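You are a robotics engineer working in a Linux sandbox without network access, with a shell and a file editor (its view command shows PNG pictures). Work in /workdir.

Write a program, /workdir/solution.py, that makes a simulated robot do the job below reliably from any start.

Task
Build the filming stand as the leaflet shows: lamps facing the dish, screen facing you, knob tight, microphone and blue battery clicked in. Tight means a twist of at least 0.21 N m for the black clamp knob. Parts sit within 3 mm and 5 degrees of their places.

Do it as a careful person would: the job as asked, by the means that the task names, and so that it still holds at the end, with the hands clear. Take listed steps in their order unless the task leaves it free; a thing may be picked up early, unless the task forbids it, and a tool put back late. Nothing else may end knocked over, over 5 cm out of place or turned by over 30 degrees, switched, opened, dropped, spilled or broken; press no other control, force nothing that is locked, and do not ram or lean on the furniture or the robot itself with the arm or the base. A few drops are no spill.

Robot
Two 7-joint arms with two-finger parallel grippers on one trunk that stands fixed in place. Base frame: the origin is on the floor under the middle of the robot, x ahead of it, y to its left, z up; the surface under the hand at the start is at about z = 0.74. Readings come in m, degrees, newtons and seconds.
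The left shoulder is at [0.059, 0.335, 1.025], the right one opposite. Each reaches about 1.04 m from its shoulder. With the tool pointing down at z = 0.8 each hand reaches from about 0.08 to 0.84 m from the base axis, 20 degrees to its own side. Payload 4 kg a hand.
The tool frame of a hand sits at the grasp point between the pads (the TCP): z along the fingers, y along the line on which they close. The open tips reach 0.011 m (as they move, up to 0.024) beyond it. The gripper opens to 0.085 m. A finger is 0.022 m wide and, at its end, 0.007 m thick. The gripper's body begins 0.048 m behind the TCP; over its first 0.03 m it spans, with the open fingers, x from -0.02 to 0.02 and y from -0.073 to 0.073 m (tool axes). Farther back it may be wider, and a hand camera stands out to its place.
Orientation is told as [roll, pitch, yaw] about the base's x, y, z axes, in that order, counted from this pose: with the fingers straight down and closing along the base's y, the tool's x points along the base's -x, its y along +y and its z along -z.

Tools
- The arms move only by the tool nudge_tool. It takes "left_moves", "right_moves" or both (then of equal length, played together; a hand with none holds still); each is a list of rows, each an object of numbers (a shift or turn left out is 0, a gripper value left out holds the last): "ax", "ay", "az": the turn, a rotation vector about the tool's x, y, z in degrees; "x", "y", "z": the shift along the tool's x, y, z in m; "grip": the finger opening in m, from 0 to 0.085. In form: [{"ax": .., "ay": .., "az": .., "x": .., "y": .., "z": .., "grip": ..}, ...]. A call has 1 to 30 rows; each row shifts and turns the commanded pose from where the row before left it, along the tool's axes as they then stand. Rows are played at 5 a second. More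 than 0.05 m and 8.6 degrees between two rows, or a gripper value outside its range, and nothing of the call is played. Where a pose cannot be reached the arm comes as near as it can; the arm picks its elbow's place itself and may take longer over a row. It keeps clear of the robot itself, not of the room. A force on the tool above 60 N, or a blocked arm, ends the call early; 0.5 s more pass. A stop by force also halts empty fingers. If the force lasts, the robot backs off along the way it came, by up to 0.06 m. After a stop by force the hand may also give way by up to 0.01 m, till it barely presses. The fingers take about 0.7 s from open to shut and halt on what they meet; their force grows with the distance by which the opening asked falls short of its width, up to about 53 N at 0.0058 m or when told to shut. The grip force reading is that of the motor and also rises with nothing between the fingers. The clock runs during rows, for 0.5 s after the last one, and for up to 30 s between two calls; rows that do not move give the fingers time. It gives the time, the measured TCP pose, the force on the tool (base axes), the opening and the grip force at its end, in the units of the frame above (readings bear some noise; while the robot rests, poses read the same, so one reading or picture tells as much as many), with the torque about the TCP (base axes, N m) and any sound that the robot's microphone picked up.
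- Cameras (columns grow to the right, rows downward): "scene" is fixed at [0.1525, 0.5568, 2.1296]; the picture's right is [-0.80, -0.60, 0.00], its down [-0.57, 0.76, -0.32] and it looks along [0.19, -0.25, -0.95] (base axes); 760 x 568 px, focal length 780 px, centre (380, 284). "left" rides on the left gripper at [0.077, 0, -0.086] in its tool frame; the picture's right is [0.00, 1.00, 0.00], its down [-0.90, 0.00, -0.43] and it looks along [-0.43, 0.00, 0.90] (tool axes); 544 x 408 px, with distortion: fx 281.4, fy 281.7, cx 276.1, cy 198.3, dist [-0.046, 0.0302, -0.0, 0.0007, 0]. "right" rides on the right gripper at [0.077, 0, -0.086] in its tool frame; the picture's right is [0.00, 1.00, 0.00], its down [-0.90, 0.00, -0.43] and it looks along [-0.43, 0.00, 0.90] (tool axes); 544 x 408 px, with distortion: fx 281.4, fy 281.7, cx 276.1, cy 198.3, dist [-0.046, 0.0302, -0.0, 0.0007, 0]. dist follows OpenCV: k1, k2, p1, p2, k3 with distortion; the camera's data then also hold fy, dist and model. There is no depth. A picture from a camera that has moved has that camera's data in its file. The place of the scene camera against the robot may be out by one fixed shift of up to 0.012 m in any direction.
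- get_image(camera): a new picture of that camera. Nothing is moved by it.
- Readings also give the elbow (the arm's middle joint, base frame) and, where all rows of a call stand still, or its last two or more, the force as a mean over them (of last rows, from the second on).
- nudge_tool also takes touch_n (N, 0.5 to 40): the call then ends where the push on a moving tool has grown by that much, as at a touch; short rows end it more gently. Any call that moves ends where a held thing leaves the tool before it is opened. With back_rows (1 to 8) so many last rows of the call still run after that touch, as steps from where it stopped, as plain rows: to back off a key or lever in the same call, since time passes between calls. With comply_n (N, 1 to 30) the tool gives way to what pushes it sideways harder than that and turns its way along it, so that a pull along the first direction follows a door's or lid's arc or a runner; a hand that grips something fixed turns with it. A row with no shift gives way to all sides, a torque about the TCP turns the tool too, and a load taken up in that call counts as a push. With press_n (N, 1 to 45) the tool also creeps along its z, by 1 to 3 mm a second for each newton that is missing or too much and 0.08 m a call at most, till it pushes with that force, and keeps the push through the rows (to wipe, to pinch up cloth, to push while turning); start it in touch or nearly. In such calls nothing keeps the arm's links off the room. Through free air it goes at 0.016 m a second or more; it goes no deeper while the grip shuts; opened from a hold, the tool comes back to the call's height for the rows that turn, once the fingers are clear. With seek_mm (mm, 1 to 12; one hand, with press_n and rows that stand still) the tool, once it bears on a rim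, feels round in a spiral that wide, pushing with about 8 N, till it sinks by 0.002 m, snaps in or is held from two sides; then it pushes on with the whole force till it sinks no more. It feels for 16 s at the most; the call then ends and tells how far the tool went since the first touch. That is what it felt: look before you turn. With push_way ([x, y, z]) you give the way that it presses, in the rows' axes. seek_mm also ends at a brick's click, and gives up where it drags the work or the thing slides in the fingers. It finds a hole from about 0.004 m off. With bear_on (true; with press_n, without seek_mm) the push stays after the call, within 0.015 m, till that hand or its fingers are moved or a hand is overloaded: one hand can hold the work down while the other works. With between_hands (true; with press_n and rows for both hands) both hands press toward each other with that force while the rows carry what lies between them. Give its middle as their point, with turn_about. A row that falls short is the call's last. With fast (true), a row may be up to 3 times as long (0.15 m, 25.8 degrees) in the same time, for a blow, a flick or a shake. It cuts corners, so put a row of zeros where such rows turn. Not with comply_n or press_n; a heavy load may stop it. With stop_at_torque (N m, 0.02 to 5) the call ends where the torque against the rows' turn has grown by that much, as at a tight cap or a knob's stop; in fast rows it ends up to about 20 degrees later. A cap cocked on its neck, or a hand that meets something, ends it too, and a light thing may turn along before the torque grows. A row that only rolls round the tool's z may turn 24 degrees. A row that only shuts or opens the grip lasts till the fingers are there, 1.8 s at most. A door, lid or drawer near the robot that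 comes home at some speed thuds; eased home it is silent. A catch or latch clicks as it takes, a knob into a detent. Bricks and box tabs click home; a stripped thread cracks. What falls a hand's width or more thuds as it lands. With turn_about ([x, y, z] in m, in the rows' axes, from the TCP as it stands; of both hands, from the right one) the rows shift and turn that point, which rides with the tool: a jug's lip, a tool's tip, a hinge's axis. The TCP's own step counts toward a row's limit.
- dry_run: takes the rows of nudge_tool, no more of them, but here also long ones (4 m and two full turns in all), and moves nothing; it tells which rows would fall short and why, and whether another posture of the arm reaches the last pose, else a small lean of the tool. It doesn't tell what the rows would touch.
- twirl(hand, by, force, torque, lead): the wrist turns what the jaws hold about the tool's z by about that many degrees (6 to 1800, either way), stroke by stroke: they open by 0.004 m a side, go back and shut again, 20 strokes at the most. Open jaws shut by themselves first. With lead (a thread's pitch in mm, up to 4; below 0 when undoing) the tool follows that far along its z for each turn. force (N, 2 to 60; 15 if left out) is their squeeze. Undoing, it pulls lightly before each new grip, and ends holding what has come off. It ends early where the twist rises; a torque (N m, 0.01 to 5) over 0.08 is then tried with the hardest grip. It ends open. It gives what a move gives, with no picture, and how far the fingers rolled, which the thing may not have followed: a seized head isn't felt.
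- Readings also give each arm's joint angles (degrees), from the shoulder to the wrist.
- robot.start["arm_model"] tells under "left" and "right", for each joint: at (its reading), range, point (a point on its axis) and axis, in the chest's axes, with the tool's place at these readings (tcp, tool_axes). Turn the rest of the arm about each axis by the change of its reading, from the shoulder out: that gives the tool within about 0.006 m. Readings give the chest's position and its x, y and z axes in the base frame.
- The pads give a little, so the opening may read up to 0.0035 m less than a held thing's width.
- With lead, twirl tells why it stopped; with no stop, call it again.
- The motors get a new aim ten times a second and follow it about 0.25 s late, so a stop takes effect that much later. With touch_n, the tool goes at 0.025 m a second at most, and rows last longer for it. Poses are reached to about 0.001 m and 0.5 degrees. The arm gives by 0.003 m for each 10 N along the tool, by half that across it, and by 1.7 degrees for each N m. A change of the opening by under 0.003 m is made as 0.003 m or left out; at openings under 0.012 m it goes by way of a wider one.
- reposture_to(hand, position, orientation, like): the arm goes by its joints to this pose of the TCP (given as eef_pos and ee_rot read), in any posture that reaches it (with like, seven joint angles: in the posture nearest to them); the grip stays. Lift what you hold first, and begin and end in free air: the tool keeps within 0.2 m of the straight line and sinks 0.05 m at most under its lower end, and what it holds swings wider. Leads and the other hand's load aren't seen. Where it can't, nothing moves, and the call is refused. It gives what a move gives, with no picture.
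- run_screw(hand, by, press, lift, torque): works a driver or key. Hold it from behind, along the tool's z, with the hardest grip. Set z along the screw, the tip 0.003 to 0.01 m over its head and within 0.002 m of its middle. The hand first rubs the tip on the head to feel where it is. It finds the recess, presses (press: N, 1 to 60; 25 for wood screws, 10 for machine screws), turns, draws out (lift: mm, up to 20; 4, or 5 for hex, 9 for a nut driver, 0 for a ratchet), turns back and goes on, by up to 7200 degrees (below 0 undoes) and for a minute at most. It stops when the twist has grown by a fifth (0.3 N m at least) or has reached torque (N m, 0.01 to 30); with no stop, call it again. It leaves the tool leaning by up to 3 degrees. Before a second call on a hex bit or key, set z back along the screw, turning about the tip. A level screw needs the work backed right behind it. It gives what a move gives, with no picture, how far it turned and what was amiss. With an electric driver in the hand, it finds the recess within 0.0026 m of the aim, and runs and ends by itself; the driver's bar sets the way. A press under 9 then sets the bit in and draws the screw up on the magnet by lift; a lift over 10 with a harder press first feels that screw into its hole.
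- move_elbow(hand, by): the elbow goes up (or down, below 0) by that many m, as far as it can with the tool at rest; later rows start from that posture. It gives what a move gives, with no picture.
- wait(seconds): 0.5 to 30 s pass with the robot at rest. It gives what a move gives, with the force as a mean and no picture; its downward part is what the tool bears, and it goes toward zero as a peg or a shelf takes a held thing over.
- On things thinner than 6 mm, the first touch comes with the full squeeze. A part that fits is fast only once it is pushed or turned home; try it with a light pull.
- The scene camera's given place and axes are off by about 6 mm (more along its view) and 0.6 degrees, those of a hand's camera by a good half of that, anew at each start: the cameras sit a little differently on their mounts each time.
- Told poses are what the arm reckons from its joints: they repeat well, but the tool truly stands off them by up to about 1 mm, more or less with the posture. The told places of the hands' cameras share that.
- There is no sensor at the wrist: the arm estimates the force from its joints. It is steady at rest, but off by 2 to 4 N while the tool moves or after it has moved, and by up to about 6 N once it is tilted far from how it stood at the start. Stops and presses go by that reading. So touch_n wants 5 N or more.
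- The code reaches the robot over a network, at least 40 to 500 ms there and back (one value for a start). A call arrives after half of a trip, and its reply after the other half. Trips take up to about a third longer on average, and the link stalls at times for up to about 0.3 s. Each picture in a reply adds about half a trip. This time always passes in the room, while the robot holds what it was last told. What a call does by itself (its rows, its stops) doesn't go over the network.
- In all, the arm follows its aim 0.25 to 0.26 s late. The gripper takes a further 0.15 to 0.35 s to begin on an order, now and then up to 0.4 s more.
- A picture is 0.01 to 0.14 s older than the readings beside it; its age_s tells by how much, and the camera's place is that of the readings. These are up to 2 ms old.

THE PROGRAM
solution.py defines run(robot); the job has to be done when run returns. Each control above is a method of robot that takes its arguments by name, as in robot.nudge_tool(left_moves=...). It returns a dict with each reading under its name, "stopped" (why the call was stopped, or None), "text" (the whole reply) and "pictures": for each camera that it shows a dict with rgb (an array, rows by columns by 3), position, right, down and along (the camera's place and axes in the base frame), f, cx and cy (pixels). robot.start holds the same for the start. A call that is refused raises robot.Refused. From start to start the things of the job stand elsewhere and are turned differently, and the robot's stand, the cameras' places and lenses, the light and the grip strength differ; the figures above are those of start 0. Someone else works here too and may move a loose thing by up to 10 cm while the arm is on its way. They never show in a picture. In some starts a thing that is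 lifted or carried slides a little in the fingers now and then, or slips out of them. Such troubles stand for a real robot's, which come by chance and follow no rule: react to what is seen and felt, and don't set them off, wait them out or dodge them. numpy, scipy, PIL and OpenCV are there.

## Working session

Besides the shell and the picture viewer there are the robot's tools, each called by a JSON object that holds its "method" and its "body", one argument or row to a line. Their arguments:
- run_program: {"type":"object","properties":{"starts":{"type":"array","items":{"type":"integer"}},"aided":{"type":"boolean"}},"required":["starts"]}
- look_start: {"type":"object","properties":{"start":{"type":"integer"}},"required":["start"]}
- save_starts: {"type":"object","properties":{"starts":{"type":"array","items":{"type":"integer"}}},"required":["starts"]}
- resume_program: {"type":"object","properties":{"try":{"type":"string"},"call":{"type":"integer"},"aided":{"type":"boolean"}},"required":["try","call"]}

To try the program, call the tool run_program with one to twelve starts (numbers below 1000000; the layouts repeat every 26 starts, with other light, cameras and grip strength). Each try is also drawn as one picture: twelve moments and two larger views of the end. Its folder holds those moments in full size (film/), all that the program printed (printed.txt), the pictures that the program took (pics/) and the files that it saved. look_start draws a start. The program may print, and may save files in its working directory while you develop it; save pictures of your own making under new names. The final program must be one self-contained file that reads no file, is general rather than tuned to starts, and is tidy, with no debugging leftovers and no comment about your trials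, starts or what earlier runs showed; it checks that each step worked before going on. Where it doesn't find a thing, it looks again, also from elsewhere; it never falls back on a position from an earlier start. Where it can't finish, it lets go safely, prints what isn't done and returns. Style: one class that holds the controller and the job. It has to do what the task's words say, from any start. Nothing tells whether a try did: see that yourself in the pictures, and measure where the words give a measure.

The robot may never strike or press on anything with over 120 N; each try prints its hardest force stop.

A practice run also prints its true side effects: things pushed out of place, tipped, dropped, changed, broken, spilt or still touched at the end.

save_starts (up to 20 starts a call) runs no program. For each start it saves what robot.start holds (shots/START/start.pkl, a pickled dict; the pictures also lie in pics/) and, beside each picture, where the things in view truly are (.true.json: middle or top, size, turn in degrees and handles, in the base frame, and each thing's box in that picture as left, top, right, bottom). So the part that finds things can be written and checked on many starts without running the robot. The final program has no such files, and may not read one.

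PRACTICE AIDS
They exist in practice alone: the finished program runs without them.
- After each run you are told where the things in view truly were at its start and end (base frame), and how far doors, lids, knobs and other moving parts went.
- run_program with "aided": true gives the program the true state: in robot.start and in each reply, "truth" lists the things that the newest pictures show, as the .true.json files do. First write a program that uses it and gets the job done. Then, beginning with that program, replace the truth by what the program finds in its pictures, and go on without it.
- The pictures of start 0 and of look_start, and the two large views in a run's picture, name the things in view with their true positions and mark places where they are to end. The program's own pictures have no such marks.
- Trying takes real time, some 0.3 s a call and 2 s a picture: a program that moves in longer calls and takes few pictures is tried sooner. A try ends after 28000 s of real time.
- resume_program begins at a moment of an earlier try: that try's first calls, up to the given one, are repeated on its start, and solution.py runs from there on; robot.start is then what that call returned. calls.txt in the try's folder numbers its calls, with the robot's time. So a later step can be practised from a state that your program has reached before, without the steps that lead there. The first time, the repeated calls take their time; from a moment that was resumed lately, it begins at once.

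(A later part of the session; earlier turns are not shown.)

{"method": "run_program", "body": {
  "starts": [27,29,31,33,35,64,67,70,73,75]
}}

```text
start 27: the program ran to its end; ended at 1303 s after 658 calls; force stops 0; side effects: none; picture: runs/047_start27/film.png
truly, at the start (base frame, m): camera stand base middle [0.433, 0.077, 0.772], turned 7.0 degrees; small tasting dish middle [0.347, 0.257, 0.763], turned 82.0 degrees; white reflector card middle [0.519, 0.468, 0.79], turned -94.0 degrees; blue monitor middle [0.508, 0.314, 0.807], turned -94.0 degrees; white power bank middle [0.681, 0.346, 0.75], turned 89.0 degrees; square column middle [0.6, 0.493, 0.843], turned -94.0 degrees; red boom middle [0.437, 0.429, 0.766], turned -175.0 degrees; small black camera middle [0.442, -0.183, 0.773], turned 171.0 degrees; orange windshield middle [0.504, -0.41, 0.762], turned 34.0 degrees; lamp stalk middle [0.595, 0.408, 0.795], turned -94.0 degrees; grey lamp head middle [0.33, -0.17, 0.775], turned -5.0 degrees; yellow lamp battery middle [0.479, -0.048, 0.746], turned 1.0 degrees; lamp diffuser middle [0.593, -0.13, 0.781], turned -90.0 degrees; lamp stalk middle [0.591, 0.348, 0.795], turned -94.0 degrees; grey lamp head middle [0.364, -0.23, 0.775], turned 162.0 degrees; yellow lamp battery middle [0.62, -0.193, 0.77], turned -105.0 degrees
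truly, at the end (base frame, m): camera stand base middle [0.463, 0.102, 0.772], turned -90.0 degrees; small tasting dish middle [0.433, 0.103, 0.768], turned 153.0 degrees; white reflector card middle [0.491, 0.102, 0.795], turned -90.0 degrees; blue monitor middle [0.535, 0.18, 0.812], turned -90.0 degrees; white power bank middle [0.535, 0.024, 0.797], turned -91.0 degrees; square column middle [0.533, 0.102, 0.848], turned -90.0 degrees; red boom middle [0.437, 0.429, 0.766], turned -175.0 degrees; small black camera middle [0.442, -0.183, 0.773], turned 171.0 degrees; orange windshield middle [0.504, -0.41, 0.762], turned 35.0 degrees; grey lamp head middle [0.433, 0.006, 0.85], turned -180.0 degrees; yellow lamp battery middle [0.433, 0.001, 0.873], turned 0.0 degrees; lamp diffuser middle [0.433, 0.187, 0.86], turned 180.0 degrees; lamp stalk middle [0.433, 0.202, 0.8], turned -90.0 degrees; grey lamp head middle [0.433, 0.199, 0.85], turned 0.0 degrees; yellow lamp battery middle [0.434, 0.204, 0.873], turned 180.0 degrees; lamp diffuser middle [0.433, 0.019, 0.86], turned -180.0 degrees
reflector card: the card slipped out of the left hand
left lamp: the head has turned in the left hand
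the head slipped out of the left hand
right lamp: the right arm has no room to unwind
there is no way for the left hand
troubles=5 calls=658 t=1302 real=1656 cpu=146

start 29: the program ran to its end; ended at 837 s after 417 calls; force stops 0; side effects: none; picture: runs/047_start29/film.png
truly, at the start (base frame, m): camera stand base middle [0.668, 0.08, 0.772], turned -90.0 degrees; small tasting dish middle [0.487, 0.265, 0.763], turned -64.0 degrees; white reflector card middle [0.668, 0.465, 0.79], turned -90.0 degrees; blue monitor middle [0.668, 0.31, 0.807], turned -90.0 degrees; white power bank middle [0.802, 0.561, 0.782], turned -31.0 degrees; square column middle [0.748, 0.495, 0.843], turned -90.0 degrees; red boom middle [0.582, 0.437, 0.766], turned -14.0 degrees; small black camera middle [0.615, -0.449, 0.76], turned 156.0 degrees; orange windshield middle [0.564, -0.455, 0.759], turned -169.0 degrees; lamp stalk middle [0.748, 0.41, 0.795], turned -90.0 degrees; grey lamp head middle [0.552, -0.104, 0.775], turned -128.0 degrees; yellow lamp battery middle [0.783, -0.408, 0.76], turned -58.0 degrees; lamp diffuser middle [0.734, -0.134, 0.781], turned -86.0 degrees; lamp stalk middle [0.748, 0.35, 0.795], turned -90.0 degrees; grey lamp head middle [0.449, -0.292, 0.77], turned -118.0 degrees; yellow lamp battery middle [0.487, -0.185, 0.77], turned -149.0 degrees
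truly, at the end (base frame, m): camera stand base middle [0.549, 0.075, 0.772], turned -90.0 degrees; small tasting dish middle [0.519, 0.076, 0.768], turned 8.0 degrees; white reflector card middle [0.573, 0.075, 0.795], turned -90.0 degrees; blue monitor middle [0.621, 0.153, 0.812], turned -90.0 degrees; white power bank middle [0.62, -0.003, 0.797], turned -90.0 degrees; square column middle [0.751, 0.496, 0.843], turned -91.0 degrees; red boom middle [0.584, 0.439, 0.766], turned -15.0 degrees; small black camera middle [0.615, -0.449, 0.76], turned 156.0 degrees; orange windshield middle [0.564, -0.455, 0.759], turned -169.0 degrees; lamp stalk middle [0.637, 0.395, 0.757], turned -137.0 degrees; grey lamp head middle [0.552, -0.104, 0.775], turned -128.0 degrees; yellow lamp battery middle [0.783, -0.408, 0.76], turned -58.0 degrees; lamp diffuser middle [0.734, -0.134, 0.781], turned -86.0 degrees; lamp stalk middle [0.52, 0.175, 0.8], turned 0.0 degrees; grey lamp head middle [0.449, -0.292, 0.77], turned -118.0 degrees; yellow lamp battery middle [0.487, -0.185, 0.77], turned -149.0 degrees
right stalk: the stalk is held fast, or something else is in the left hand
right stalk: the left hand met something on its way down to the stalk
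right stalk: the stalk is held fast, or something else is in the left hand
right stalk: the stalk is held fast, or something else is in the left hand
right stalk: the stalk is held fast, or something else is in the left hand
gave up on the right stalk
Not done: right stalk, left lamp, right lamp, left diffuser, right diffuser, left lamp battery, right lamp bat
troubles=11 calls=417 t=837 real=1192 cpu=173

start 31: the program ran to its end; ended at 1062 s after 605 calls; force stops 0; side effects: none; picture: runs/047_start31/film.png
truly, at the start (base frame, m): camera stand base middle [0.572, 0.072, 0.772], turned -92.0 degrees; small tasting dish middle [0.458, 0.259, 0.763], turned 65.0 degrees; white reflector card middle [0.568, 0.465, 0.79], turned -90.0 degrees; blue monitor middle [0.568, 0.31, 0.807], turned -90.0 degrees; white power bank middle [0.648, 0.275, 0.792], turned -90.0 degrees; square column middle [0.648, 0.495, 0.843], turned -90.0 degrees; red boom middle [0.466, 0.42, 0.766], turned -23.0 degrees; small black camera middle [0.352, -0.415, 0.766], turned -158.0 degrees; orange windshield middle [0.651, -0.288, 0.768], turned 170.0 degrees; lamp stalk middle [0.648, 0.41, 0.795], turned -90.0 degrees; grey lamp head middle [0.396, -0.127, 0.775], turned -179.0 degrees; yellow lamp battery middle [0.496, -0.428, 0.755], turned -95.0 degrees; lamp diffuser middle [0.636, -0.134, 0.781], turned -89.0 degrees; lamp stalk middle [0.648, 0.35, 0.795], turned -90.0 degrees; grey lamp head middle [0.582, -0.364, 0.775], turned -118.0 degrees; yellow lamp battery middle [0.592, -0.237, 0.77], turned -44.0 degrees
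truly, at the end (base frame, m): camera stand base middle [0.524, 0.079, 0.772], turned -91.0 degrees; small tasting dish middle [0.494, 0.079, 0.768], turned 133.0 degrees; white reflector card middle [0.55, 0.079, 0.795], turned -91.0 degrees; blue monitor middle [0.597, 0.156, 0.812], turned -91.0 degrees; white power bank middle [0.595, 0.0, 0.797], turned -91.0 degrees; square column middle [0.594, 0.078, 0.848], turned -1.0 degrees; red boom middle [0.466, 0.42, 0.766], turned -23.0 degrees; small black camera middle [0.352, -0.415, 0.766], turned -158.0 degrees; orange windshield middle [0.65, -0.288, 0.768], turned 170.0 degrees; lamp stalk middle [0.493, -0.021, 0.8], turned 90.0 degrees; grey lamp head middle [0.493, -0.017, 0.85], turned 180.0 degrees; yellow lamp battery middle [0.493, -0.022, 0.873], turned 0.0 degrees; lamp diffuser middle [0.493, -0.004, 0.86], turned 0.0 degrees; lamp stalk middle [0.495, 0.179, 0.8], turned -91.0 degrees; grey lamp head middle [0.495, 0.176, 0.85], turned -1.0 degrees; yellow lamp battery middle [0.495, 0.18, 0.873], turned -1.0 degrees

troubles=0 calls=605 t=1062 real=1450 cpu=127

start 33: the program ran to its end; ended at 936 s after 533 calls; force stops 0; side effects: none; picture: runs/047_start33/film.png
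truly, at the start (base frame, m): camera stand base middle [0.647, 0.043, 0.772], turned -90.0 degrees; small tasting dish middle [0.49, 0.232, 0.763], turned -94.0 degrees; white reflector card middle [0.668, 0.415, 0.79], turned -90.0 degrees; blue monitor middle [0.668, 0.26, 0.807], turned -90.0 degrees; white power bank middle [0.748, 0.225, 0.792], turned -90.0 degrees; square column middle [0.748, 0.445, 0.843], turned -90.0 degrees; red boom middle [0.542, 0.467, 0.766], turned 83.0 degrees; small black camera middle [0.617, -0.415, 0.774], turned -155.0 degrees; orange windshield middle [0.695, -0.438, 0.768], turned 19.0 degrees; lamp stalk middle [0.748, 0.36, 0.795], turned -90.0 degrees; grey lamp head middle [0.614, -0.207, 0.775], turned 101.0 degrees; yellow lamp battery middle [0.762, -0.301, 0.77], turned 78.0 degrees; lamp diffuser middle [0.735, -0.195, 0.781], turned -90.0 degrees; lamp stalk middle [0.748, 0.3, 0.795], turned -90.0 degrees; grey lamp head middle [0.477, -0.307, 0.775], turned 107.0 degrees; yellow lamp battery middle [0.779, -0.349, 0.77], turned 69.0 degrees
truly, at the end (base frame, m): camera stand base middle [0.602, 0.018, 0.772], turned -90.0 degrees; small tasting dish middle [0.572, 0.017, 0.768], turned -25.0 degrees; white reflector card middle [0.626, 0.018, 0.795], turned 90.0 degrees; blue monitor middle [0.674, 0.096, 0.812], turned -90.0 degrees; white power bank middle [0.674, -0.06, 0.797], turned -90.0 degrees; square column middle [0.672, 0.018, 0.848], turned 0.0 degrees; red boom middle [0.542, 0.467, 0.766], turned 83.0 degrees; small black camera middle [0.617, -0.415, 0.774], turned -154.0 degrees; orange windshield middle [0.695, -0.438, 0.768], turned 19.0 degrees; lamp stalk middle [0.572, -0.082,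 0.8], turned -89.0 degrees; grey lamp head middle [0.572, -0.079, 0.85], turned -178.0 degrees; yellow lamp battery middle [0.572, -0.084, 0.873], turned -178.0 degrees; lamp diffuser middle [0.571, 0.102, 0.86], turned -180.0 degrees; lamp stalk middle [0.571, 0.118, 0.8], turned -90.0 degrees; grey lamp head middle [0.571, 0.114, 0.85], turned 0.0 degrees; yellow lamp battery middle [0.571, 0.12, 0.873], turned -180.0 degrees
reflector card: the base is not where it was
right stalk: the left hand did not get hold of the stalk
column: the column slipped out of the left hand
troubles=3 calls=533 t=936 real=1354 cpu=134

start 35: the program ran to its end; ended at 1023 s after 582 calls; force stops 0; side effects: none; picture: runs/047_start35/film.png
truly, at the start (base frame, m): camera stand base middle [0.699, 0.078, 0.772], turned 2.0 degrees; small tasting dish middle [0.512, 0.27, 0.763], turned -174.0 degrees; white reflector card middle [0.71, 0.45, 0.79], turned -95.0 degrees; blue monitor middle [0.697, 0.295, 0.807], turned -95.0 degrees; white power bank middle [0.65, 0.273, 0.792], turned -113.0 degrees; square column middle [0.793, 0.473, 0.843], turned -95.0 degrees; red boom middle [0.534, 0.455, 0.766], turned 151.0 degrees; small black camera middle [0.577, -0.441, 0.76], turned 20.0 degrees; orange windshield middle [0.647, -0.121, 0.768], turned -84.0 degrees; lamp stalk middle [0.785, 0.388, 0.795], turned -95.0 degrees; grey lamp head middle [0.536, -0.106, 0.775], turned -5.0 degrees; yellow lamp battery middle [0.676, -0.051, 0.746], turned -1.0 degrees; lamp diffuser middle [0.784, -0.134, 0.781], turned -91.0 degrees; lamp stalk middle [0.78, 0.328, 0.795], turned -95.0 degrees; grey lamp head middle [0.62, -0.201, 0.775], turned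 -114.0 degrees; yellow lamp battery middle [0.564, -0.21, 0.77], turned -50.0 degrees
truly, at the end (base frame, m): camera stand base middle [0.603, 0.083, 0.772], turned -90.0 degrees; small tasting dish middle [0.573, 0.083, 0.768], turned 118.0 degrees; white reflector card middle [0.63, 0.083, 0.795], turned -90.0 degrees; blue monitor middle [0.675, 0.162, 0.812], turned -90.0 degrees; white power bank middle [0.676, 0.005, 0.797], turned -90.0 degrees; square column middle [0.673, 0.083, 0.848], turned -180.0 degrees; red boom middle [0.534, 0.455, 0.766], turned 151.0 degrees; small black camera middle [0.577, -0.441, 0.76], turned 20.0 degrees; orange windshield middle [0.647, -0.122, 0.768], turned -84.0 degrees; grey lamp head middle [0.573, 0.179, 0.85], turned 1.0 degrees; yellow lamp battery middle [0.574, -0.019, 0.873], turned -1.0 degrees; lamp diffuser middle [0.574, -0.002, 0.86], turned -1.0 degrees; grey lamp head middle [0.574, -0.014, 0.85], turned 179.0 degrees; yellow lamp battery middle [0.573, 0.184, 0.873], turned -180.0 degrees; lamp diffuser middle [0.573, 0.167, 0.86], turned 1.0 degrees; black clamp knob middle [0.734, 0.357, 0.76], turned -162.0 degrees

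troubles=0 calls=582 t=1023 real=1441 cpu=150

start 64: the program ran to its end; ended at 951 s after 510 calls; force stops 0; side effects: none; picture: runs/047_start64/film.png
truly, at the start (base frame, m): camera stand base middle [0.55, 0.032, 0.772], turned -88.0 degrees; small tasting dish middle [0.373, 0.168, 0.759], turned 24.0 degrees; white reflector card middle [0.568, 0.415, 0.79], turned -90.0 degrees; blue monitor middle [0.568, 0.26, 0.807], turned -90.0 degrees; white power bank middle [0.473, 0.221, 0.792], turned 86.0 degrees; square column middle [0.648, 0.445, 0.843], turned -90.0 degrees; red boom middle [0.492, 0.359, 0.766], turned -7.0 degrees; small black camera middle [0.492, -0.284, 0.773], turned 124.0 degrees; orange windshield middle [0.575, -0.482, 0.756], turned 16.0 degrees; lamp stalk middle [0.648, 0.36, 0.795], turned -90.0 degrees; grey lamp head middle [0.725, -0.389, 0.758], turned -74.0 degrees; yellow lamp battery middle [0.588, -0.2, 0.77], turned 104.0 degrees; lamp diffuser middle [0.643, -0.18, 0.781], turned -90.0 degrees; lamp stalk middle [0.648, 0.3, 0.795], turned -90.0 degrees; grey lamp head middle [0.355, -0.099, 0.765], turned -116.0 degrees; yellow lamp battery middle [0.397, -0.227, 0.77], turned -38.0 degrees
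truly, at the end (base frame, m): camera stand base middle [0.55, 0.032, 0.772], turned -88.0 degrees; small tasting dish middle [0.52, 0.03, 0.768], turned -45.0 degrees; white reflector card middle [0.574, 0.032, 0.795], turned -88.0 degrees; blue monitor middle [0.619, 0.113, 0.812], turned -88.0 degrees; white power bank middle [0.625, -0.043, 0.797], turned 92.0 degrees; square column middle [0.62, 0.034, 0.848], turned 2.0 degrees; red boom middle [0.492, 0.359, 0.766], turned -7.0 degrees; small black camera middle [0.491, -0.284, 0.773], turned 123.0 degrees; orange windshield middle [0.575, -0.482, 0.756], turned 16.0 degrees; grey lamp head middle [0.524, -0.066, 0.85], turned -178.0 degrees; yellow lamp battery middle [0.516, 0.132, 0.873], turned -178.0 degrees; lamp diffuser middle [0.524, -0.054, 0.86], turned -178.0 degrees; grey lamp head middle [0.517, 0.127, 0.85], turned 2.0 degrees; yellow lamp battery middle [0.524, -0.071, 0.873], turned -179.0 degrees; lamp diffuser middle [0.517, 0.114, 0.86], turned -178.0 degrees; black clamp knob middle [0.378, 0.35, 0.76], turned 43.0 degrees

troubles=0 calls=510 t=951 real=1477 cpu=209

start 67: the program ran to its end; ended at 1014 s after 508 calls; force stops 0; side effects: none; picture: runs/047_start67/film.png
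truly, at the start (base frame, m): camera stand base middle [0.499, 0.09, 0.772], turned -174.0 degrees; small tasting dish middle [0.475, 0.325, 0.763], turned 16.0 degrees; white reflector card middle [0.572, 0.455, 0.79], turned -91.0 degrees; blue monitor middle [0.571, 0.3, 0.807], turned -91.0 degrees; white power bank middle [0.756, 0.436, 0.75], turned 71.0 degrees; square column middle [0.653, 0.484, 0.843], turned -91.0 degrees; red boom middle [0.494, 0.52, 0.764], turned -170.0 degrees; small black camera middle [0.367, -0.154, 0.773], turned -118.0 degrees; orange windshield middle [0.393, -0.354, 0.768], turned -96.0 degrees; lamp stalk middle [0.652, 0.399, 0.795], turned -91.0 degrees; grey lamp head middle [0.71, -0.244, 0.77], turned 50.0 degrees; yellow lamp battery middle [0.397, -0.408, 0.76], turned 153.0 degrees; lamp diffuser middle [0.636, -0.124, 0.781], turned -92.0 degrees; lamp stalk middle [0.651, 0.339, 0.795], turned -91.0 degrees; grey lamp head middle [0.507, -0.108, 0.775], turned -12.0 degrees; yellow lamp battery middle [0.374, -0.242, 0.77], turned -146.0 degrees
truly, at the end (base frame, m): camera stand base middle [0.498, 0.078, 0.772], turned -90.0 degrees; small tasting dish middle [0.468, 0.079, 0.768], turned -44.0 degrees; white reflector card middle [0.525, 0.078, 0.795], turned -90.0 degrees; blue monitor middle [0.57, 0.156, 0.812], turned -90.0 degrees; white power bank middle [0.569, 0.0, 0.797], turned -90.0 degrees; square column middle [0.568, 0.078, 0.848], turned -90.0 degrees; red boom middle [0.494, 0.52, 0.764], turned -170.0 degrees; small black camera middle [0.367, -0.154, 0.773], turned -118.0 degrees; orange windshield middle [0.393, -0.354, 0.768], turned -96.0 degrees; grey lamp head middle [0.468,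 -0.019, 0.85], turned -180.0 degrees; yellow lamp battery middle [0.468, -0.024, 0.873], turned -180.0 degrees; lamp diffuser middle [0.467, 0.163, 0.86], turned 180.0 degrees; lamp stalk middle [0.467, 0.178, 0.8], turned -90.0 degrees; grey lamp head middle [0.468, 0.175, 0.85], turned 0.0 degrees; yellow lamp battery middle [0.468, 0.18, 0.873], turned -180.0 degrees; lamp diffuser middle [0.468, -0.006, 0.86], turned -180.0 degrees
column: the column is not as it was
troubles=1 calls=508 t=1013 real=1349 cpu=119

start 70: the program ran to its end; ended at 1295 s after 630 calls; force stops 0; side effects: none; picture: runs/047_start70/film.png
truly, at the start (base frame, m): camera stand base middle [0.618, 0.032, 0.772], turned -92.0 degrees; small tasting dish middle [0.439, 0.187, 0.763], turned 162.0 degrees; white reflector card middle [0.618, 0.415, 0.79], turned -90.0 degrees; blue monitor middle [0.618, 0.26, 0.807], turned -90.0 degrees; white power bank middle [0.808, 0.299, 0.75], turned -95.0 degrees; square column middle [0.698, 0.445, 0.843], turned -90.0 degrees; red boom middle [0.502, 0.462, 0.766], turned 154.0 degrees; small black camera middle [0.585, -0.5, 0.76], turned 157.0 degrees; orange windshield middle [0.443, -0.198, 0.768], turned -165.0 degrees; lamp stalk middle [0.698, 0.36, 0.795], turned -90.0 degrees; grey lamp head middle [0.413, -0.101, 0.771], turned -43.0 degrees; yellow lamp battery middle [0.471, -0.355, 0.77], turned 67.0 degrees; lamp diffuser middle [0.693, -0.18, 0.781], turned -90.0 degrees; lamp stalk middle [0.698, 0.3, 0.795], turned -90.0 degrees; grey lamp head middle [0.772, -0.466, 0.758], turned -112.0 degrees; yellow lamp battery middle [0.45, -0.28, 0.77], turned 98.0 degrees
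truly, at the end (base frame, m): camera stand base middle [0.549, 0.027, 0.772], turned -90.0 degrees; small tasting dish middle [0.52, 0.027, 0.768], turned 90.0 degrees; white reflector card middle [0.575, 0.026, 0.795], turned -91.0 degrees; blue monitor middle [0.622, 0.104, 0.812], turned -90.0 degrees; white power bank middle [0.621, -0.052, 0.797], turned 90.0 degrees; square column middle [0.619, 0.026, 0.848], turned -90.0 degrees; red boom middle [0.503, 0.464, 0.766], turned 154.0 degrees; small black camera middle [0.585, -0.5, 0.76], turned 157.0 degrees; orange windshield middle [0.443, -0.198, 0.768], turned -165.0 degrees; grey lamp head middle [0.52, 0.124, 0.85], turned 0.0 degrees; yellow lamp battery middle [0.519, -0.075, 0.873], turned -2.0 degrees; lamp diffuser middle [0.52, -0.058, 0.86], turned -2.0 degrees; lamp stalk middle [0.52, 0.127, 0.8], turned -90.0 degrees; grey lamp head middle [0.519, -0.07, 0.85], turned 178.0 degrees; yellow lamp battery middle [0.52, 0.129, 0.873], turned 179.0 degrees; lamp diffuser middle [0.52, 0.111, 0.86], turned 180.0 degrees
right stalk: the stalk is held fast, or something else is in the left hand
right stalk: the stalk is held fast, or something else is in the left hand
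troubles=2 calls=630 t=1295 real=1732 cpu=171

start 73: the program ran to its end; ended at 2328 s after 1236 calls; force stops 0; side effects: none; picture: runs/047_start73/film.png
truly, at the start (base frame, m): camera stand base middle [0.512, 0.024, 0.772], turned -92.0 degrees; small tasting dish middle [0.386, 0.232, 0.763], turned -171.0 degrees; white reflector card middle [0.568, 0.415, 0.79], turned -90.0 degrees; blue monitor middle [0.568, 0.26, 0.807], turned -90.0 degrees; white power bank middle [0.754, 0.29, 0.75], turned -127.0 degrees; square column middle [0.648, 0.445, 0.843], turned -90.0 degrees; red boom middle [0.473, 0.373, 0.766], turned -180.0 degrees; small black camera middle [0.541, -0.234, 0.774], turned -59.0 degrees; orange windshield middle [0.671, -0.482, 0.755], turned -12.0 degrees; lamp stalk middle [0.648, 0.36, 0.795], turned -90.0 degrees; grey lamp head middle [0.406, -0.155, 0.775], turned -33.0 degrees; yellow lamp battery middle [0.734, -0.214, 0.746], turned 118.0 degrees; lamp diffuser middle [0.643, -0.18, 0.781], turned -90.0 degrees; lamp stalk middle [0.648, 0.3, 0.795], turned -90.0 degrees; grey lamp head middle [0.585, -0.462, 0.771], turned -144.0 degrees; yellow lamp battery middle [0.424, -0.276, 0.77], turned -43.0 degrees
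truly, at the end (base frame, m): camera stand base middle [0.512, 0.024, 0.772], turned -92.0 degrees; small tasting dish middle [0.482, 0.026, 0.768], turned 129.0 degrees; white reflector card middle [0.54, 0.023, 0.795], turned -92.0 degrees; blue monitor middle [0.587, 0.099, 0.812], turned -92.0 degrees; white power bank middle [0.581, -0.057, 0.797], turned -93.0 degrees; square column middle [0.582, 0.021, 0.848], turned -2.0 degrees; red boom middle [0.473, 0.373, 0.766], turned -180.0 degrees; small black camera middle [0.541, -0.234, 0.774], turned -59.0 degrees; orange windshield middle [0.671, -0.482, 0.755], turned -12.0 degrees; lamp stalk middle [0.486, 0.125, 0.8], turned -92.0 degrees; grey lamp head middle [0.486, 0.122, 0.85], turned -3.0 degrees; yellow lamp battery middle [0.478, -0.076, 0.873], turned 177.0 degrees; lamp diffuser middle [0.48, -0.059, 0.86], turned -2.0 degrees; grey lamp head middle [0.479, -0.071, 0.85], turned 178.0 degrees; yellow lamp battery middle [0.486, 0.127, 0.873], turned -3.0 degrees; lamp diffuser middle [0.485, 0.11, 0.86], turned -3.0 degrees
column: the column is nowhere to be seen
column: the column is nowhere to be seen
column: the column is nowhere to be seen
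column: the column is nowhere to be seen
column: the column is nowhere to be seen
column: the column is nowhere to be seen
column: the column is not as it was
troubles=7 calls=1236 t=2328 real=3121 cpu=835

start 75: the program ran to its end; ended at 1187 s after 606 calls; force stops 0; side effects: none; picture: runs/047_start75/film.png
truly, at the start (base frame, m): camera stand base middle [0.668, -0.02, 0.772], turned -90.0 degrees; small tasting dish middle [0.5, 0.138, 0.763], turned 98.0 degrees; white reflector card middle [0.664, 0.361, 0.79], turned -92.0 degrees; blue monitor middle [0.658, 0.207, 0.807], turned -92.0 degrees; white power bank middle [0.837, 0.36, 0.755], turned -48.0 degrees; square column middle [0.745, 0.389, 0.843], turned -92.0 degrees; red boom middle [0.567, 0.322, 0.766], turned 178.0 degrees; small black camera middle [0.867, -0.311, 0.76], turned 90.0 degrees; orange windshield middle [0.461, -0.15, 0.758], turned 127.0 degrees; lamp stalk middle [0.742, 0.304, 0.795], turned -92.0 degrees; grey lamp head middle [0.532, -0.186, 0.775], turned 28.0 degrees; yellow lamp battery middle [0.628, -0.209, 0.77], turned 180.0 degrees; lamp diffuser middle [0.745, -0.224, 0.781], turned -90.0 degrees; lamp stalk middle [0.739, 0.244, 0.795], turned -92.0 degrees; grey lamp head middle [0.456, -0.41, 0.771], turned -170.0 degrees; yellow lamp battery middle [0.476, -0.524, 0.755], turned 159.0 degrees
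truly, at the end (base frame, m): camera stand base middle [0.591, -0.026, 0.772], turned -89.0 degrees; small tasting dish middle [0.561, -0.027, 0.768], turned 23.0 degrees; white reflector card middle [0.616, -0.026, 0.795], turned -90.0 degrees; blue monitor middle [0.662, 0.052, 0.812], turned -89.0 degrees; white power bank middle [0.664, -0.103, 0.797], turned -89.0 degrees; square column middle [0.661, -0.026, 0.848], turned -179.0 degrees; red boom middle [0.567, 0.322, 0.766], turned 178.0 degrees; small black camera middle [0.867, -0.311, 0.76], turned 90.0 degrees; orange windshield middle [0.461, -0.15, 0.758], turned 127.0 degrees; grey lamp head middle [0.559, 0.07, 0.85], turned 0.0 degrees; yellow lamp battery middle [0.56, 0.075, 0.873], turned 180.0 degrees; lamp diffuser middle [0.561, -0.111, 0.86], turned -180.0 degrees; grey lamp head middle [0.562, -0.124, 0.85], turned 180.0 degrees; yellow lamp battery middle [0.562, -0.129, 0.873], turned 0.0 degrees; lamp diffuser middle [0.559, 0.057, 0.86], turned 180.0 degrees; black clamp knob middle [0.501, 0.282, 0.76], turned -92.0 degrees

troubles=0 calls=606 t=1187 real=1596 cpu=150
```

```bash
cd /workdir && diff -rq src tmp/src_046; tail -n 3 solution.py | cut -c1-100; for r in runs/047_*; do echo "== $r"; grep -h "STAGED\|SURVEY" $r/log.txt | cut -c1-170; done
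```

```text
Files src/c_vision.py and tmp/src_046/c_vision.py differ
Files src/c_z_search.py and tmp/src_046/c_z_search.py differ
Files src/e_job.py and tmp/src_046/e_job.py differ
                    first = self.robot.n; self.survey(25); _log('SURVEY', first, self.robot.n)
    return _fit_part(self, step)
StandBuilder.fit_part = _fit_part2
== runs/047_start27
STAGED left stalk [416.4 -69.9 756.5][  -0.    89.9 -120. ] off 2.0 calls 254 264 cpu 3
STAGED right stalk [431.1 -70.  755.7][ -63.4  -89.8 -176.4] off 1.8 calls 299 308 cpu 3
STAGED column [480.1 425.4 750.5][  0.   -0.2 -95. ] off 1.1 calls 576 585 cpu 9
SURVEY 585 635
== runs/047_start29
STAGED left stalk [632.3 359.3 750.4][  -0.1   -0.2 -118.7] off 172.1 calls 205 214 cpu 5
== runs/047_start31
STAGED left stalk [ 511.9 -177.2  757.3][ 90.   89.9 -90. ] off 0.4 calls 212 222 cpu 3
STAGED right stalk [ 538.1 -289.9  756.8][-26.6 -89.8  -3.5] off 2.0 calls 260 270 cpu 3
STAGED left lamp [ 443.5 -134.8  768.4][ -90.1    0.1 -119.8] off 1.3 calls 310 319 cpu 4
STAGED left lamp battery [ 436.7 -207.9  749.8][  0.   -0.1 135.7] off 0.5 calls 416 426 cpu 2
STAGED right lamp battery [ 501.2 -246.8  765.2][-71.6 -89.7 156.3] off 0.6 calls 462 471 cpu 3
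STAGED column [ 517.1 -101.   757.4][-90.  -89.9 120.1] off 2.9 calls 517 531 cpu 5
SURVEY 531 581
== runs/047_start33
STAGED left stalk [602.8 310.2 749.9][   0.     0.1 -119.3] off 183.0 calls 260 270 cpu 11
== runs/047_start35
STAGED left stalk [666.1 348.4 750. ][  0.2   0.1 -64.8] off 1.0 calls 232 248 cpu 14
STAGED right stalk [631.7 291.  750. ][-0.2  0.  55. ] off 2.2 calls 281 297 cpu 15
STAGED right lamp battery [646.  470.3 790.8][-180.     0.2    0. ] off 1.2 calls 449 458 cpu 3
STAGED column [575.1 325.4 750.4][  0.1  -0.1 -95. ] off 1.7 calls 492 508 cpu 11
SURVEY 508 558
== runs/047_start64
STAGED left stalk [413.2 278.9 749.7][ -0.3   0.  -89.5] off 3.0 calls 166 175 cpu 8
STAGED right stalk [ 390.6 -198.2  757.2][-90.1 -89.8 -30.3] off 2.5 calls 212 230 cpu 4
STAGED column [413.8 367.2 759.2][144.8 -89.9 125. ] off 1.3 calls 418 436 cpu 20
SURVEY 436 486
== runs/047_start67
STAGED left stalk [446.4 409.7 750. ][ -0.3  -0.2 -60.5] off 0.7 calls 213 222 cpu 6
STAGED right stalk [506.7 379.9 750.3][ 0.2  0.  59.7] off 1.0 calls 257 320 cpu 14
== runs/047_start70
STAGED left stalk [583.7 430.9 749.9][  0.1   0.  -91.2] off 108.2 calls 227 242 cpu 17
STAGED right lamp battery [ 551.6 -309.1  750.1][ 0.   0.  36.9] off 0.6 calls 497 507 cpu 3
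STAGED column [585.2 403.  750.4][  0.    0.  119.7] off 4.9 calls 541 556 cpu 19
SURVEY 556 606
== runs/047_start73
STAGED power bank [447.3 262.  760.1][90.  -0.1 -6.6] off 0.4 calls 136 146 cpu 3
STAGED left stalk [532.7 370.7 749.3][  0.    0.1 -59.6] off 1.0 calls 192 201 cpu 2
STAGED right stalk [502.5 220.7 750.2][ -0.1  -0.3 -90.8] off 0.9 calls 234 243 cpu 8
STAGED left lamp battery [ 485.7 -288.3  755.9][ 90.    0.1 118.7] off 0.9 calls 368 377 cpu 3
STAGED column [503.6 251.  750.1][   0.     0.2 -151.5] off None calls 442 563 cpu 117
== runs/047_start75
STAGED power bank [492.9 214.6 759.1][90.  -0.2 11.4] off 1.5 calls 179 189 cpu 3
STAGED left stalk [ 545.  -277.2  759.5][ 71.6  89.7 -18.7] off 3.2 calls 239 249 cpu 2
STAGED right stalk [ 544.8 -277.3  757. ][-116.6  -89.8 -153.2] off 2.2 calls 286 295 cpu 2
STAGED left lamp [ 544.1 -293.1  749.8][ 0.1  0.2 28. ] off 1.2 calls 329 339 cpu 3
STAGED right lamp battery [ 540.8 -333.   765. ][  0.  -89.8 100.8] off 0.9 calls 463 472 cpu 3
STAGED column [627.8 348.5 750.4][  -0.1    0.  -122.9] off 2.8 calls 518 533 cpu 19
SURVEY 533 582
```

```bash
cd /workdir && cat lg.sh tr.sh raw.sh; awk '/STAGED right stalk/{f=1} f' runs/047_start29/log.txt | grep -v " move_" | sed 's/ q=\[[^]]*\]//' | head -70 | cut -c1-190
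```

```text
#!/bin/bash
# lg.sh run "step" [maxlines] : compact log of one step
awk -v s="===== $2 after" 'index($0,"=====")==1{p=(index($0,s)==1)} p' /workdir/runs/$1/log.txt | sed -E "s/\{'fast': True\}/F/; s/ q=\[[^]]*\]//; s/ +/ /g; s/\[ /[/g; s/\. / /g; s/\.\]/]/g; s/nudge //; s/the force on the tool changed by as much as was asked/touch/; s/'touch_n': /t/; s/-0\b/0/g; s/ t=[0-9]+//" | cut -c1-${W:-170} | head -${3:-60}
#!/bin/bash
# tr.sh run "trouble text" before after : context of the first such trouble
grep -m${5:-1} -B${3:-10} -A${4:-3} "!! $2" /workdir/runs/$1/log.txt | sed -E "s/\{'fast': True\}/F/; s/ +/ /g; s/\[ /[/g; s/\. / /g; s/\.\]/]/g; s/nudge //; s/ t=[0-9]+//; s/(left|right) hand out of reach, approached as far as the arm can//; s/the force on the tool changed by as much as was asked.*/touch/; s/'touch_n': /t/; s/\{'position.*\]\}//; s/ \(1 is at the shoulder\)//" | cut -c1-${W:-230}
#!/bin/bash
# raw.sh run from to : log lines between two call numbers, with joints
awk -v a=$2 -v b=$3 '{ if (match($0,/#[0-9]+ /)) n=substr($0,RSTART+1,RLENGTH-2)+0; if (n>=a && n<=b) print }' /workdir/runs/$1/log.txt | sed -E "s/\{'fast': True\}/F/; s/ +/ /g; s/\[ /[/g; s/\. / /g; s/\.\]/]/g; s/nudge //; s/ t=[0-9]+//; s/(left|right) hand out of reach, approached as far as the arm can//; s/the force on the tool changed by as much as was asked/touch/; s/'touch_n': /t/; s/\{'position.*\]\}//" | cut -c1-${W:-260}
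```

```bash
cd /workdir && for s in 29 33 70; do echo "== $s"; grep -B40 "STAGED left stalk" runs/047_start$s/log.txt | grep "find_\|look_closer\|STAGED" | cut -c1-190; done; echo == 67; grep -B90 "STAGED right stalk" runs/047_start67/log.txt | grep "find_\|look_closer\|STAGED" | cut -c1-190; echo == 73; awk '/===== column/{f=1} f' runs/047_start73/log.txt | grep "find_in cpu\|look_closer\|STAGED\|!!" | cut -c1-170 | head -50
```

```text
== 29
> find_again stalk@[675.6 294.4 850.4][  0.1   0.1 -88.6]
 > find_in stalk@[675.6 294.4 850.4][  0.1   0.1 -88.6] [4] [0.48 0.09] [0.88 0.49]
 < find_in cpu=3.4 found([667.9 495.5 757. ][ 14.3 -90.   75.8] due=560 e=0.58 c=0.91 lead=1.00)
< find_again cpu=5.2 None
STAGED left stalk [632.3 359.3 750.4][  -0.1   -0.2 -118.7] off 172.1 calls 205 214 cpu 5
== 33
> find_again stalk@[590.4 339.9 849.9][  0.    0.1 -89.4]
 > find_in stalk@[590.4 339.9 849.9][  0.    0.1 -89.4] [4] [0.43 0.14] [0.79 0.54]
 < find_in cpu=9.1 found([669.9 356.7 769. ][-77.2 -78.8 -12. ] due=982 e=0.57 c=0.95 lead=1.00)
< find_again cpu=10.8 None
STAGED left stalk [602.8 310.2 749.9][   0.     0.1 -119.3] off 183.0 calls 260 270 cpu 11
== 70
> find_again stalk@[562.3 456.9 849.9][  0.    0.2 -91.2]
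 > find_in stalk@[562.3 456.9 849.9][  0.    0.2 -91.2] [4] [0.38 0.26] [0.76 0.66]
 < find_in cpu=14.0 found([583.5 429.9 749.2][-0.2  0.4 91.1] due=520 e=0.45 c=0.99 lead=1.00)
 > look_closer stalk@[583.5 429.9 749.2][-0.2  0.4 91.1]
< find_again cpu=16.5 None
STAGED left stalk [583.7 430.9 749.9][  0.1   0.  -91.2] off 108.2 calls 227 242 cpu 17
== 67
> find_again stalk@[519.3 373.5 850.3][-0.  -0.  29.8]
 > find_in stalk@[519.3 373.5 850.3][-0.  -0.  29.8] [4] [0.33 0.17] [0.72 0.57]
 < find_in cpu=1.8 found([413.7 208.4 775.8][103.9 -61.4  72.3] due=473 e=0.44 c=0.96 lead=1.00)
 > look_closer stalk@[413.7 208.4 775.8][103.9 -61.4  72.3]
 > find_parts (stalk@None) [22]
  > find_in stalk@None [22] [ 0.33 -0.58] [0.87 0.71] <function is_certain at 0x7fea
  < find_in cpu=5.9 found([506.8 379.6 750. ][-0. -0. 59.] due=1157 e=0.54 c=1.00 lead=1.00)
 < find_parts cpu=5.9 None
< find_again cpu=13.6 None
STAGED right stalk [506.7 379.9 750.3][ 0.2  0.  59.7] off 1.0 calls 257 320 cpu 14
== 73
 < find_in cpu=17.8 found([673.6 189.6 776.1][ 78.9  83.3 169.8] due=1533 e=0.41 c=0.76 lead=1.00)
 > look_closer column@[673.6 189.6 776.1][ 78.9  83.3 169.8]
  < find_in cpu=14.6 None
  < find_in cpu=29.7 found([684.6 459.5 758.1][-84.9 -74.1 175.1] due=1901 e=0.39 c=0.82 lead=1.00)
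  > look_closer column@[684.6 459.5 758.1][-84.9 -74.1 175.1]
  < find_in cpu=14.0 None
  < find_in cpu=29.8 None
STAGED column [503.6 251.  750.1][   0.     0.2 -151.5] off None calls 442 563 cpu 117
!! column: the column is nowhere to be seen
  < find_in cpu=15.8 None
  < find_in cpu=31.0 None
  < find_in cpu=14.8 None
  < find_in cpu=30.3 None
!! column: the column is nowhere to be seen
  < find_in cpu=16.9 None
  < find_in cpu=33.4 found([684.3 452.2 759.9][-88.7 -74.8 178.9] due=1883 e=0.38 c=0.82 lead=1.00)
  > look_closer column@[684.3 452.2 759.9][-88.7 -74.8 178.9]
  < find_in cpu=15.3 None
  < find_in cpu=31.7 None
!! column: the column is nowhere to be seen
  < find_in cpu=15.8 None
  < find_in cpu=27.3 found([739.8 152.3 771.4][ 6.7 20.6  0.4] due=815 e=0.37 c=0.97 lead=1.00)
  > look_closer column@[739.8 152.3 771.4][ 6.7 20.6  0.4]
  < find_in cpu=20.8 None
  < find_in cpu=33.0 None
!! column: the column is nowhere to be seen
  < find_in cpu=16.4 None
  < find_in cpu=34.0 None
  < find_in cpu=17.8 None
  < find_in cpu=33.0 None
!! column: the column is nowhere to be seen
  < find_in cpu=15.1 None
  < find_in cpu=26.1 found([804.9 145.1 931.6][-178.   -21.5 -177. ] due=1182 e=0.37 c=0.99 lead=1.00)
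  > look_closer column@[804.9 145.1 931.6][-178.   -21.5 -177. ]
  < find_in cpu=14.3 None
  < find_in cpu=31.7 None
!! column: the column is nowhere to be seen
  < find_in cpu=18.8 None
  < find_in cpu=1.0 found([740.3 157.3 940.4][174.2  -0.1  18.8] due=605 e=0.58 c=0.99 lead=1.00)
!! column: the column is not as it was
 < find_in cpu=16.1 None
  < find_in cpu=17.6 None
  < find_in cpu=29.7 found([502.8 251.5 750. ][   0.     0.  -152.9] due=2267 e=0.63 c=0.99 lead=0.61)
```

```bash
cd /workdir && for s in 29 70; do echo "== $s"; awk '/STAGED left stalk/{f=1} /===== left lamp after/{f=0} f' runs/047_start$s/log.txt | grep -v "#[0-9]" | grep "find_in cpu\|reach_round\|!!\|=====" | cut -c1-170 | head -24; done
```

```text
== 29
> reach_round left stalk@[747.6 350.5 750.1][  0.1   0.1 -89.5] grasp([ 0.  -0.2 84.3][180. -15.  90.] w=14 c=0.4)
 ~ 0216_044_reach_round_stalk d=[ 0.4  0.6 -0. ][ 0.   0.  -0.3] due=116 e=0.60 c=0.95
===== right stalk after call 235 t=438 real=768
> reach_round left stalk@[667.9 495.5 757. ][ 14.3 -90.   75.8] grasp([21.  0. 45.][180.  90.   0.] w=14 c=0.7)
 ~ 0237_052_reach_round_stalk d=[ 0.  -0.5 -0.8][-0.3  0.   0. ] due=215 e=0.41 c=0.66
!! right stalk: the stalk is held fast, or something else is in the left hand
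 < find_in cpu=11.0 found([633.4 359.7 750. ][-0.  -0.  62.4] due=785 e=0.51 c=0.99 lead=1.00)
> reach_round left stalk@[669.7 495.4 760.2][ -92.   -89.5 -178.4] grasp([16.1  0.  71.1][180.  45.   0.] w=14 c=0.7)
 ~ 0259_055_reach_round_stalk d=[2.3 0.1 0.3][ 0.3 -2.8 -2.7] due=248 e=0.71 c=0.67
!! right stalk: the left hand met something on its way down to the stalk
 < find_in cpu=1.4 found([669.9 525.7 760.6][-89.6 -87.9 179.3] due=855 e=0.67 c=0.79 lead=1.00)
> reach_round left stalk@[669.4 495.4 761.1][141.6 -89.  -51.9] grasp([15.3  0.  36.3][  0. -90.   0.] w=14 c=0.5)
 ~ 0284_064_reach_round_stalk d=[ 0.  -0.1  0.1][-0.1  0.   0. ] due=131 e=0.67 c=0.67
!! right stalk: the stalk is held fast, or something else is in the left hand
 < find_in cpu=13.1 found([633.7 359.4 750. ][-0.   0.  62.9] due=843 e=0.54 c=0.99 lead=1.00)
> reach_round left stalk@[670.6 495.  761.2][-167.1  -89.6 -103.6] grasp([15.3  0.  71.3][  0. -90.   0.] w=14 c=0.4)
 ~ 0305_067_reach_round_stalk d=[ 0.  -0.1  0.2][ 0.  0. -0.] due=214 e=0.61 c=0.69
!! right stalk: the stalk is held fast, or something else is in the left hand
 < find_in cpu=3.6 found([670.2 500.  761.1][-100.4  -88.5 -170.1] due=792 e=0.77 c=0.82 lead=1.00)
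> reach_round left stalk@[670.1 494.9 760.9][-108.9  -89.1 -161.6] grasp([17.5  0.  76.9][-180.   75.    0.] w=14 c=0.5)
 ~ 0326_070_reach_round_stalk d=[ 0.2 -0.3  0.4][-0.2 -0.   0. ] due=223 e=0.67 c=0.67
!! right stalk: the stalk is held fast, or something else is in the left hand
 < find_in cpu=11.8 found([633.4 360.  750. ][-0.  -0.  61.7] due=839 e=0.53 c=0.99 lead=1.00)
> reach_round left stalk@[671.  495.2 761. ][ -95.4  -88.4 -175.4] grasp([17.1  0.  76.7][ -0.  75. 180.] w=14 c=0.5)
== 70
> reach_round left stalk@[698.6 301.3 749.9][  0.    0.2 -89.7] grasp([-0.   0.  82.9][180.   0.   0.] w=14 c=0.3)
 ~ 0244_052_reach_round_stalk d=[-0.7 -0.5 -0. ][ 0. -0.  0.] due=146 e=0.58 c=0.97
===== right stalk after call 263 t=548 real=876
> reach_round left stalk@[619.7 475.6 772. ][ 99.6 -77.7  -9.3] grasp([16.1  0.  28.9][  0. -45.   0.] w=14 c=0.7)
 ~ 0265_060_reach_round_stalk d=[-0.4  1.5 -0.1][0.1 0.  0.6] due=253 e=0.65 c=0.71
!! right stalk: the stalk is held fast, or something else is in the left hand
 < find_in cpu=11.6 found([582.9 432.9 750. ][-0.  -0.  12.4] due=741 e=0.49 c=0.99 lead=1.00)
> reach_round left stalk@[619.1 473.  760.5][ -92.9  -86.2 -177.2] grasp([18.9  0.  63.9][180.  45.   0.] w=14 c=1.1)
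 ~ 0293_063_reach_round_stalk d=[ 0.1 -0.6  0.8][ 0.2 -0.  -0. ] due=215 e=0.57 c=0.66
!! right stalk: the stalk is held fast, or something else is in the left hand
 < find_in cpu=5.0 found([655.5 503.2 757. ][-114.7  -90.  -153. ] due=1025 e=0.67 c=1.00 lead=0.50)
> reach_round left stalk@[655.5 503.2 757. ][-114.7  -90.  -153. ] grasp([21.9  0.   2.8][  0. -75.   0.] w=14 c=1.0)
 ~ 0320_072_reach_round_stalk d=[-0.   0.2  0.1][-0.1 -0.   0. ] due=227 e=0.85 c=0.98
```

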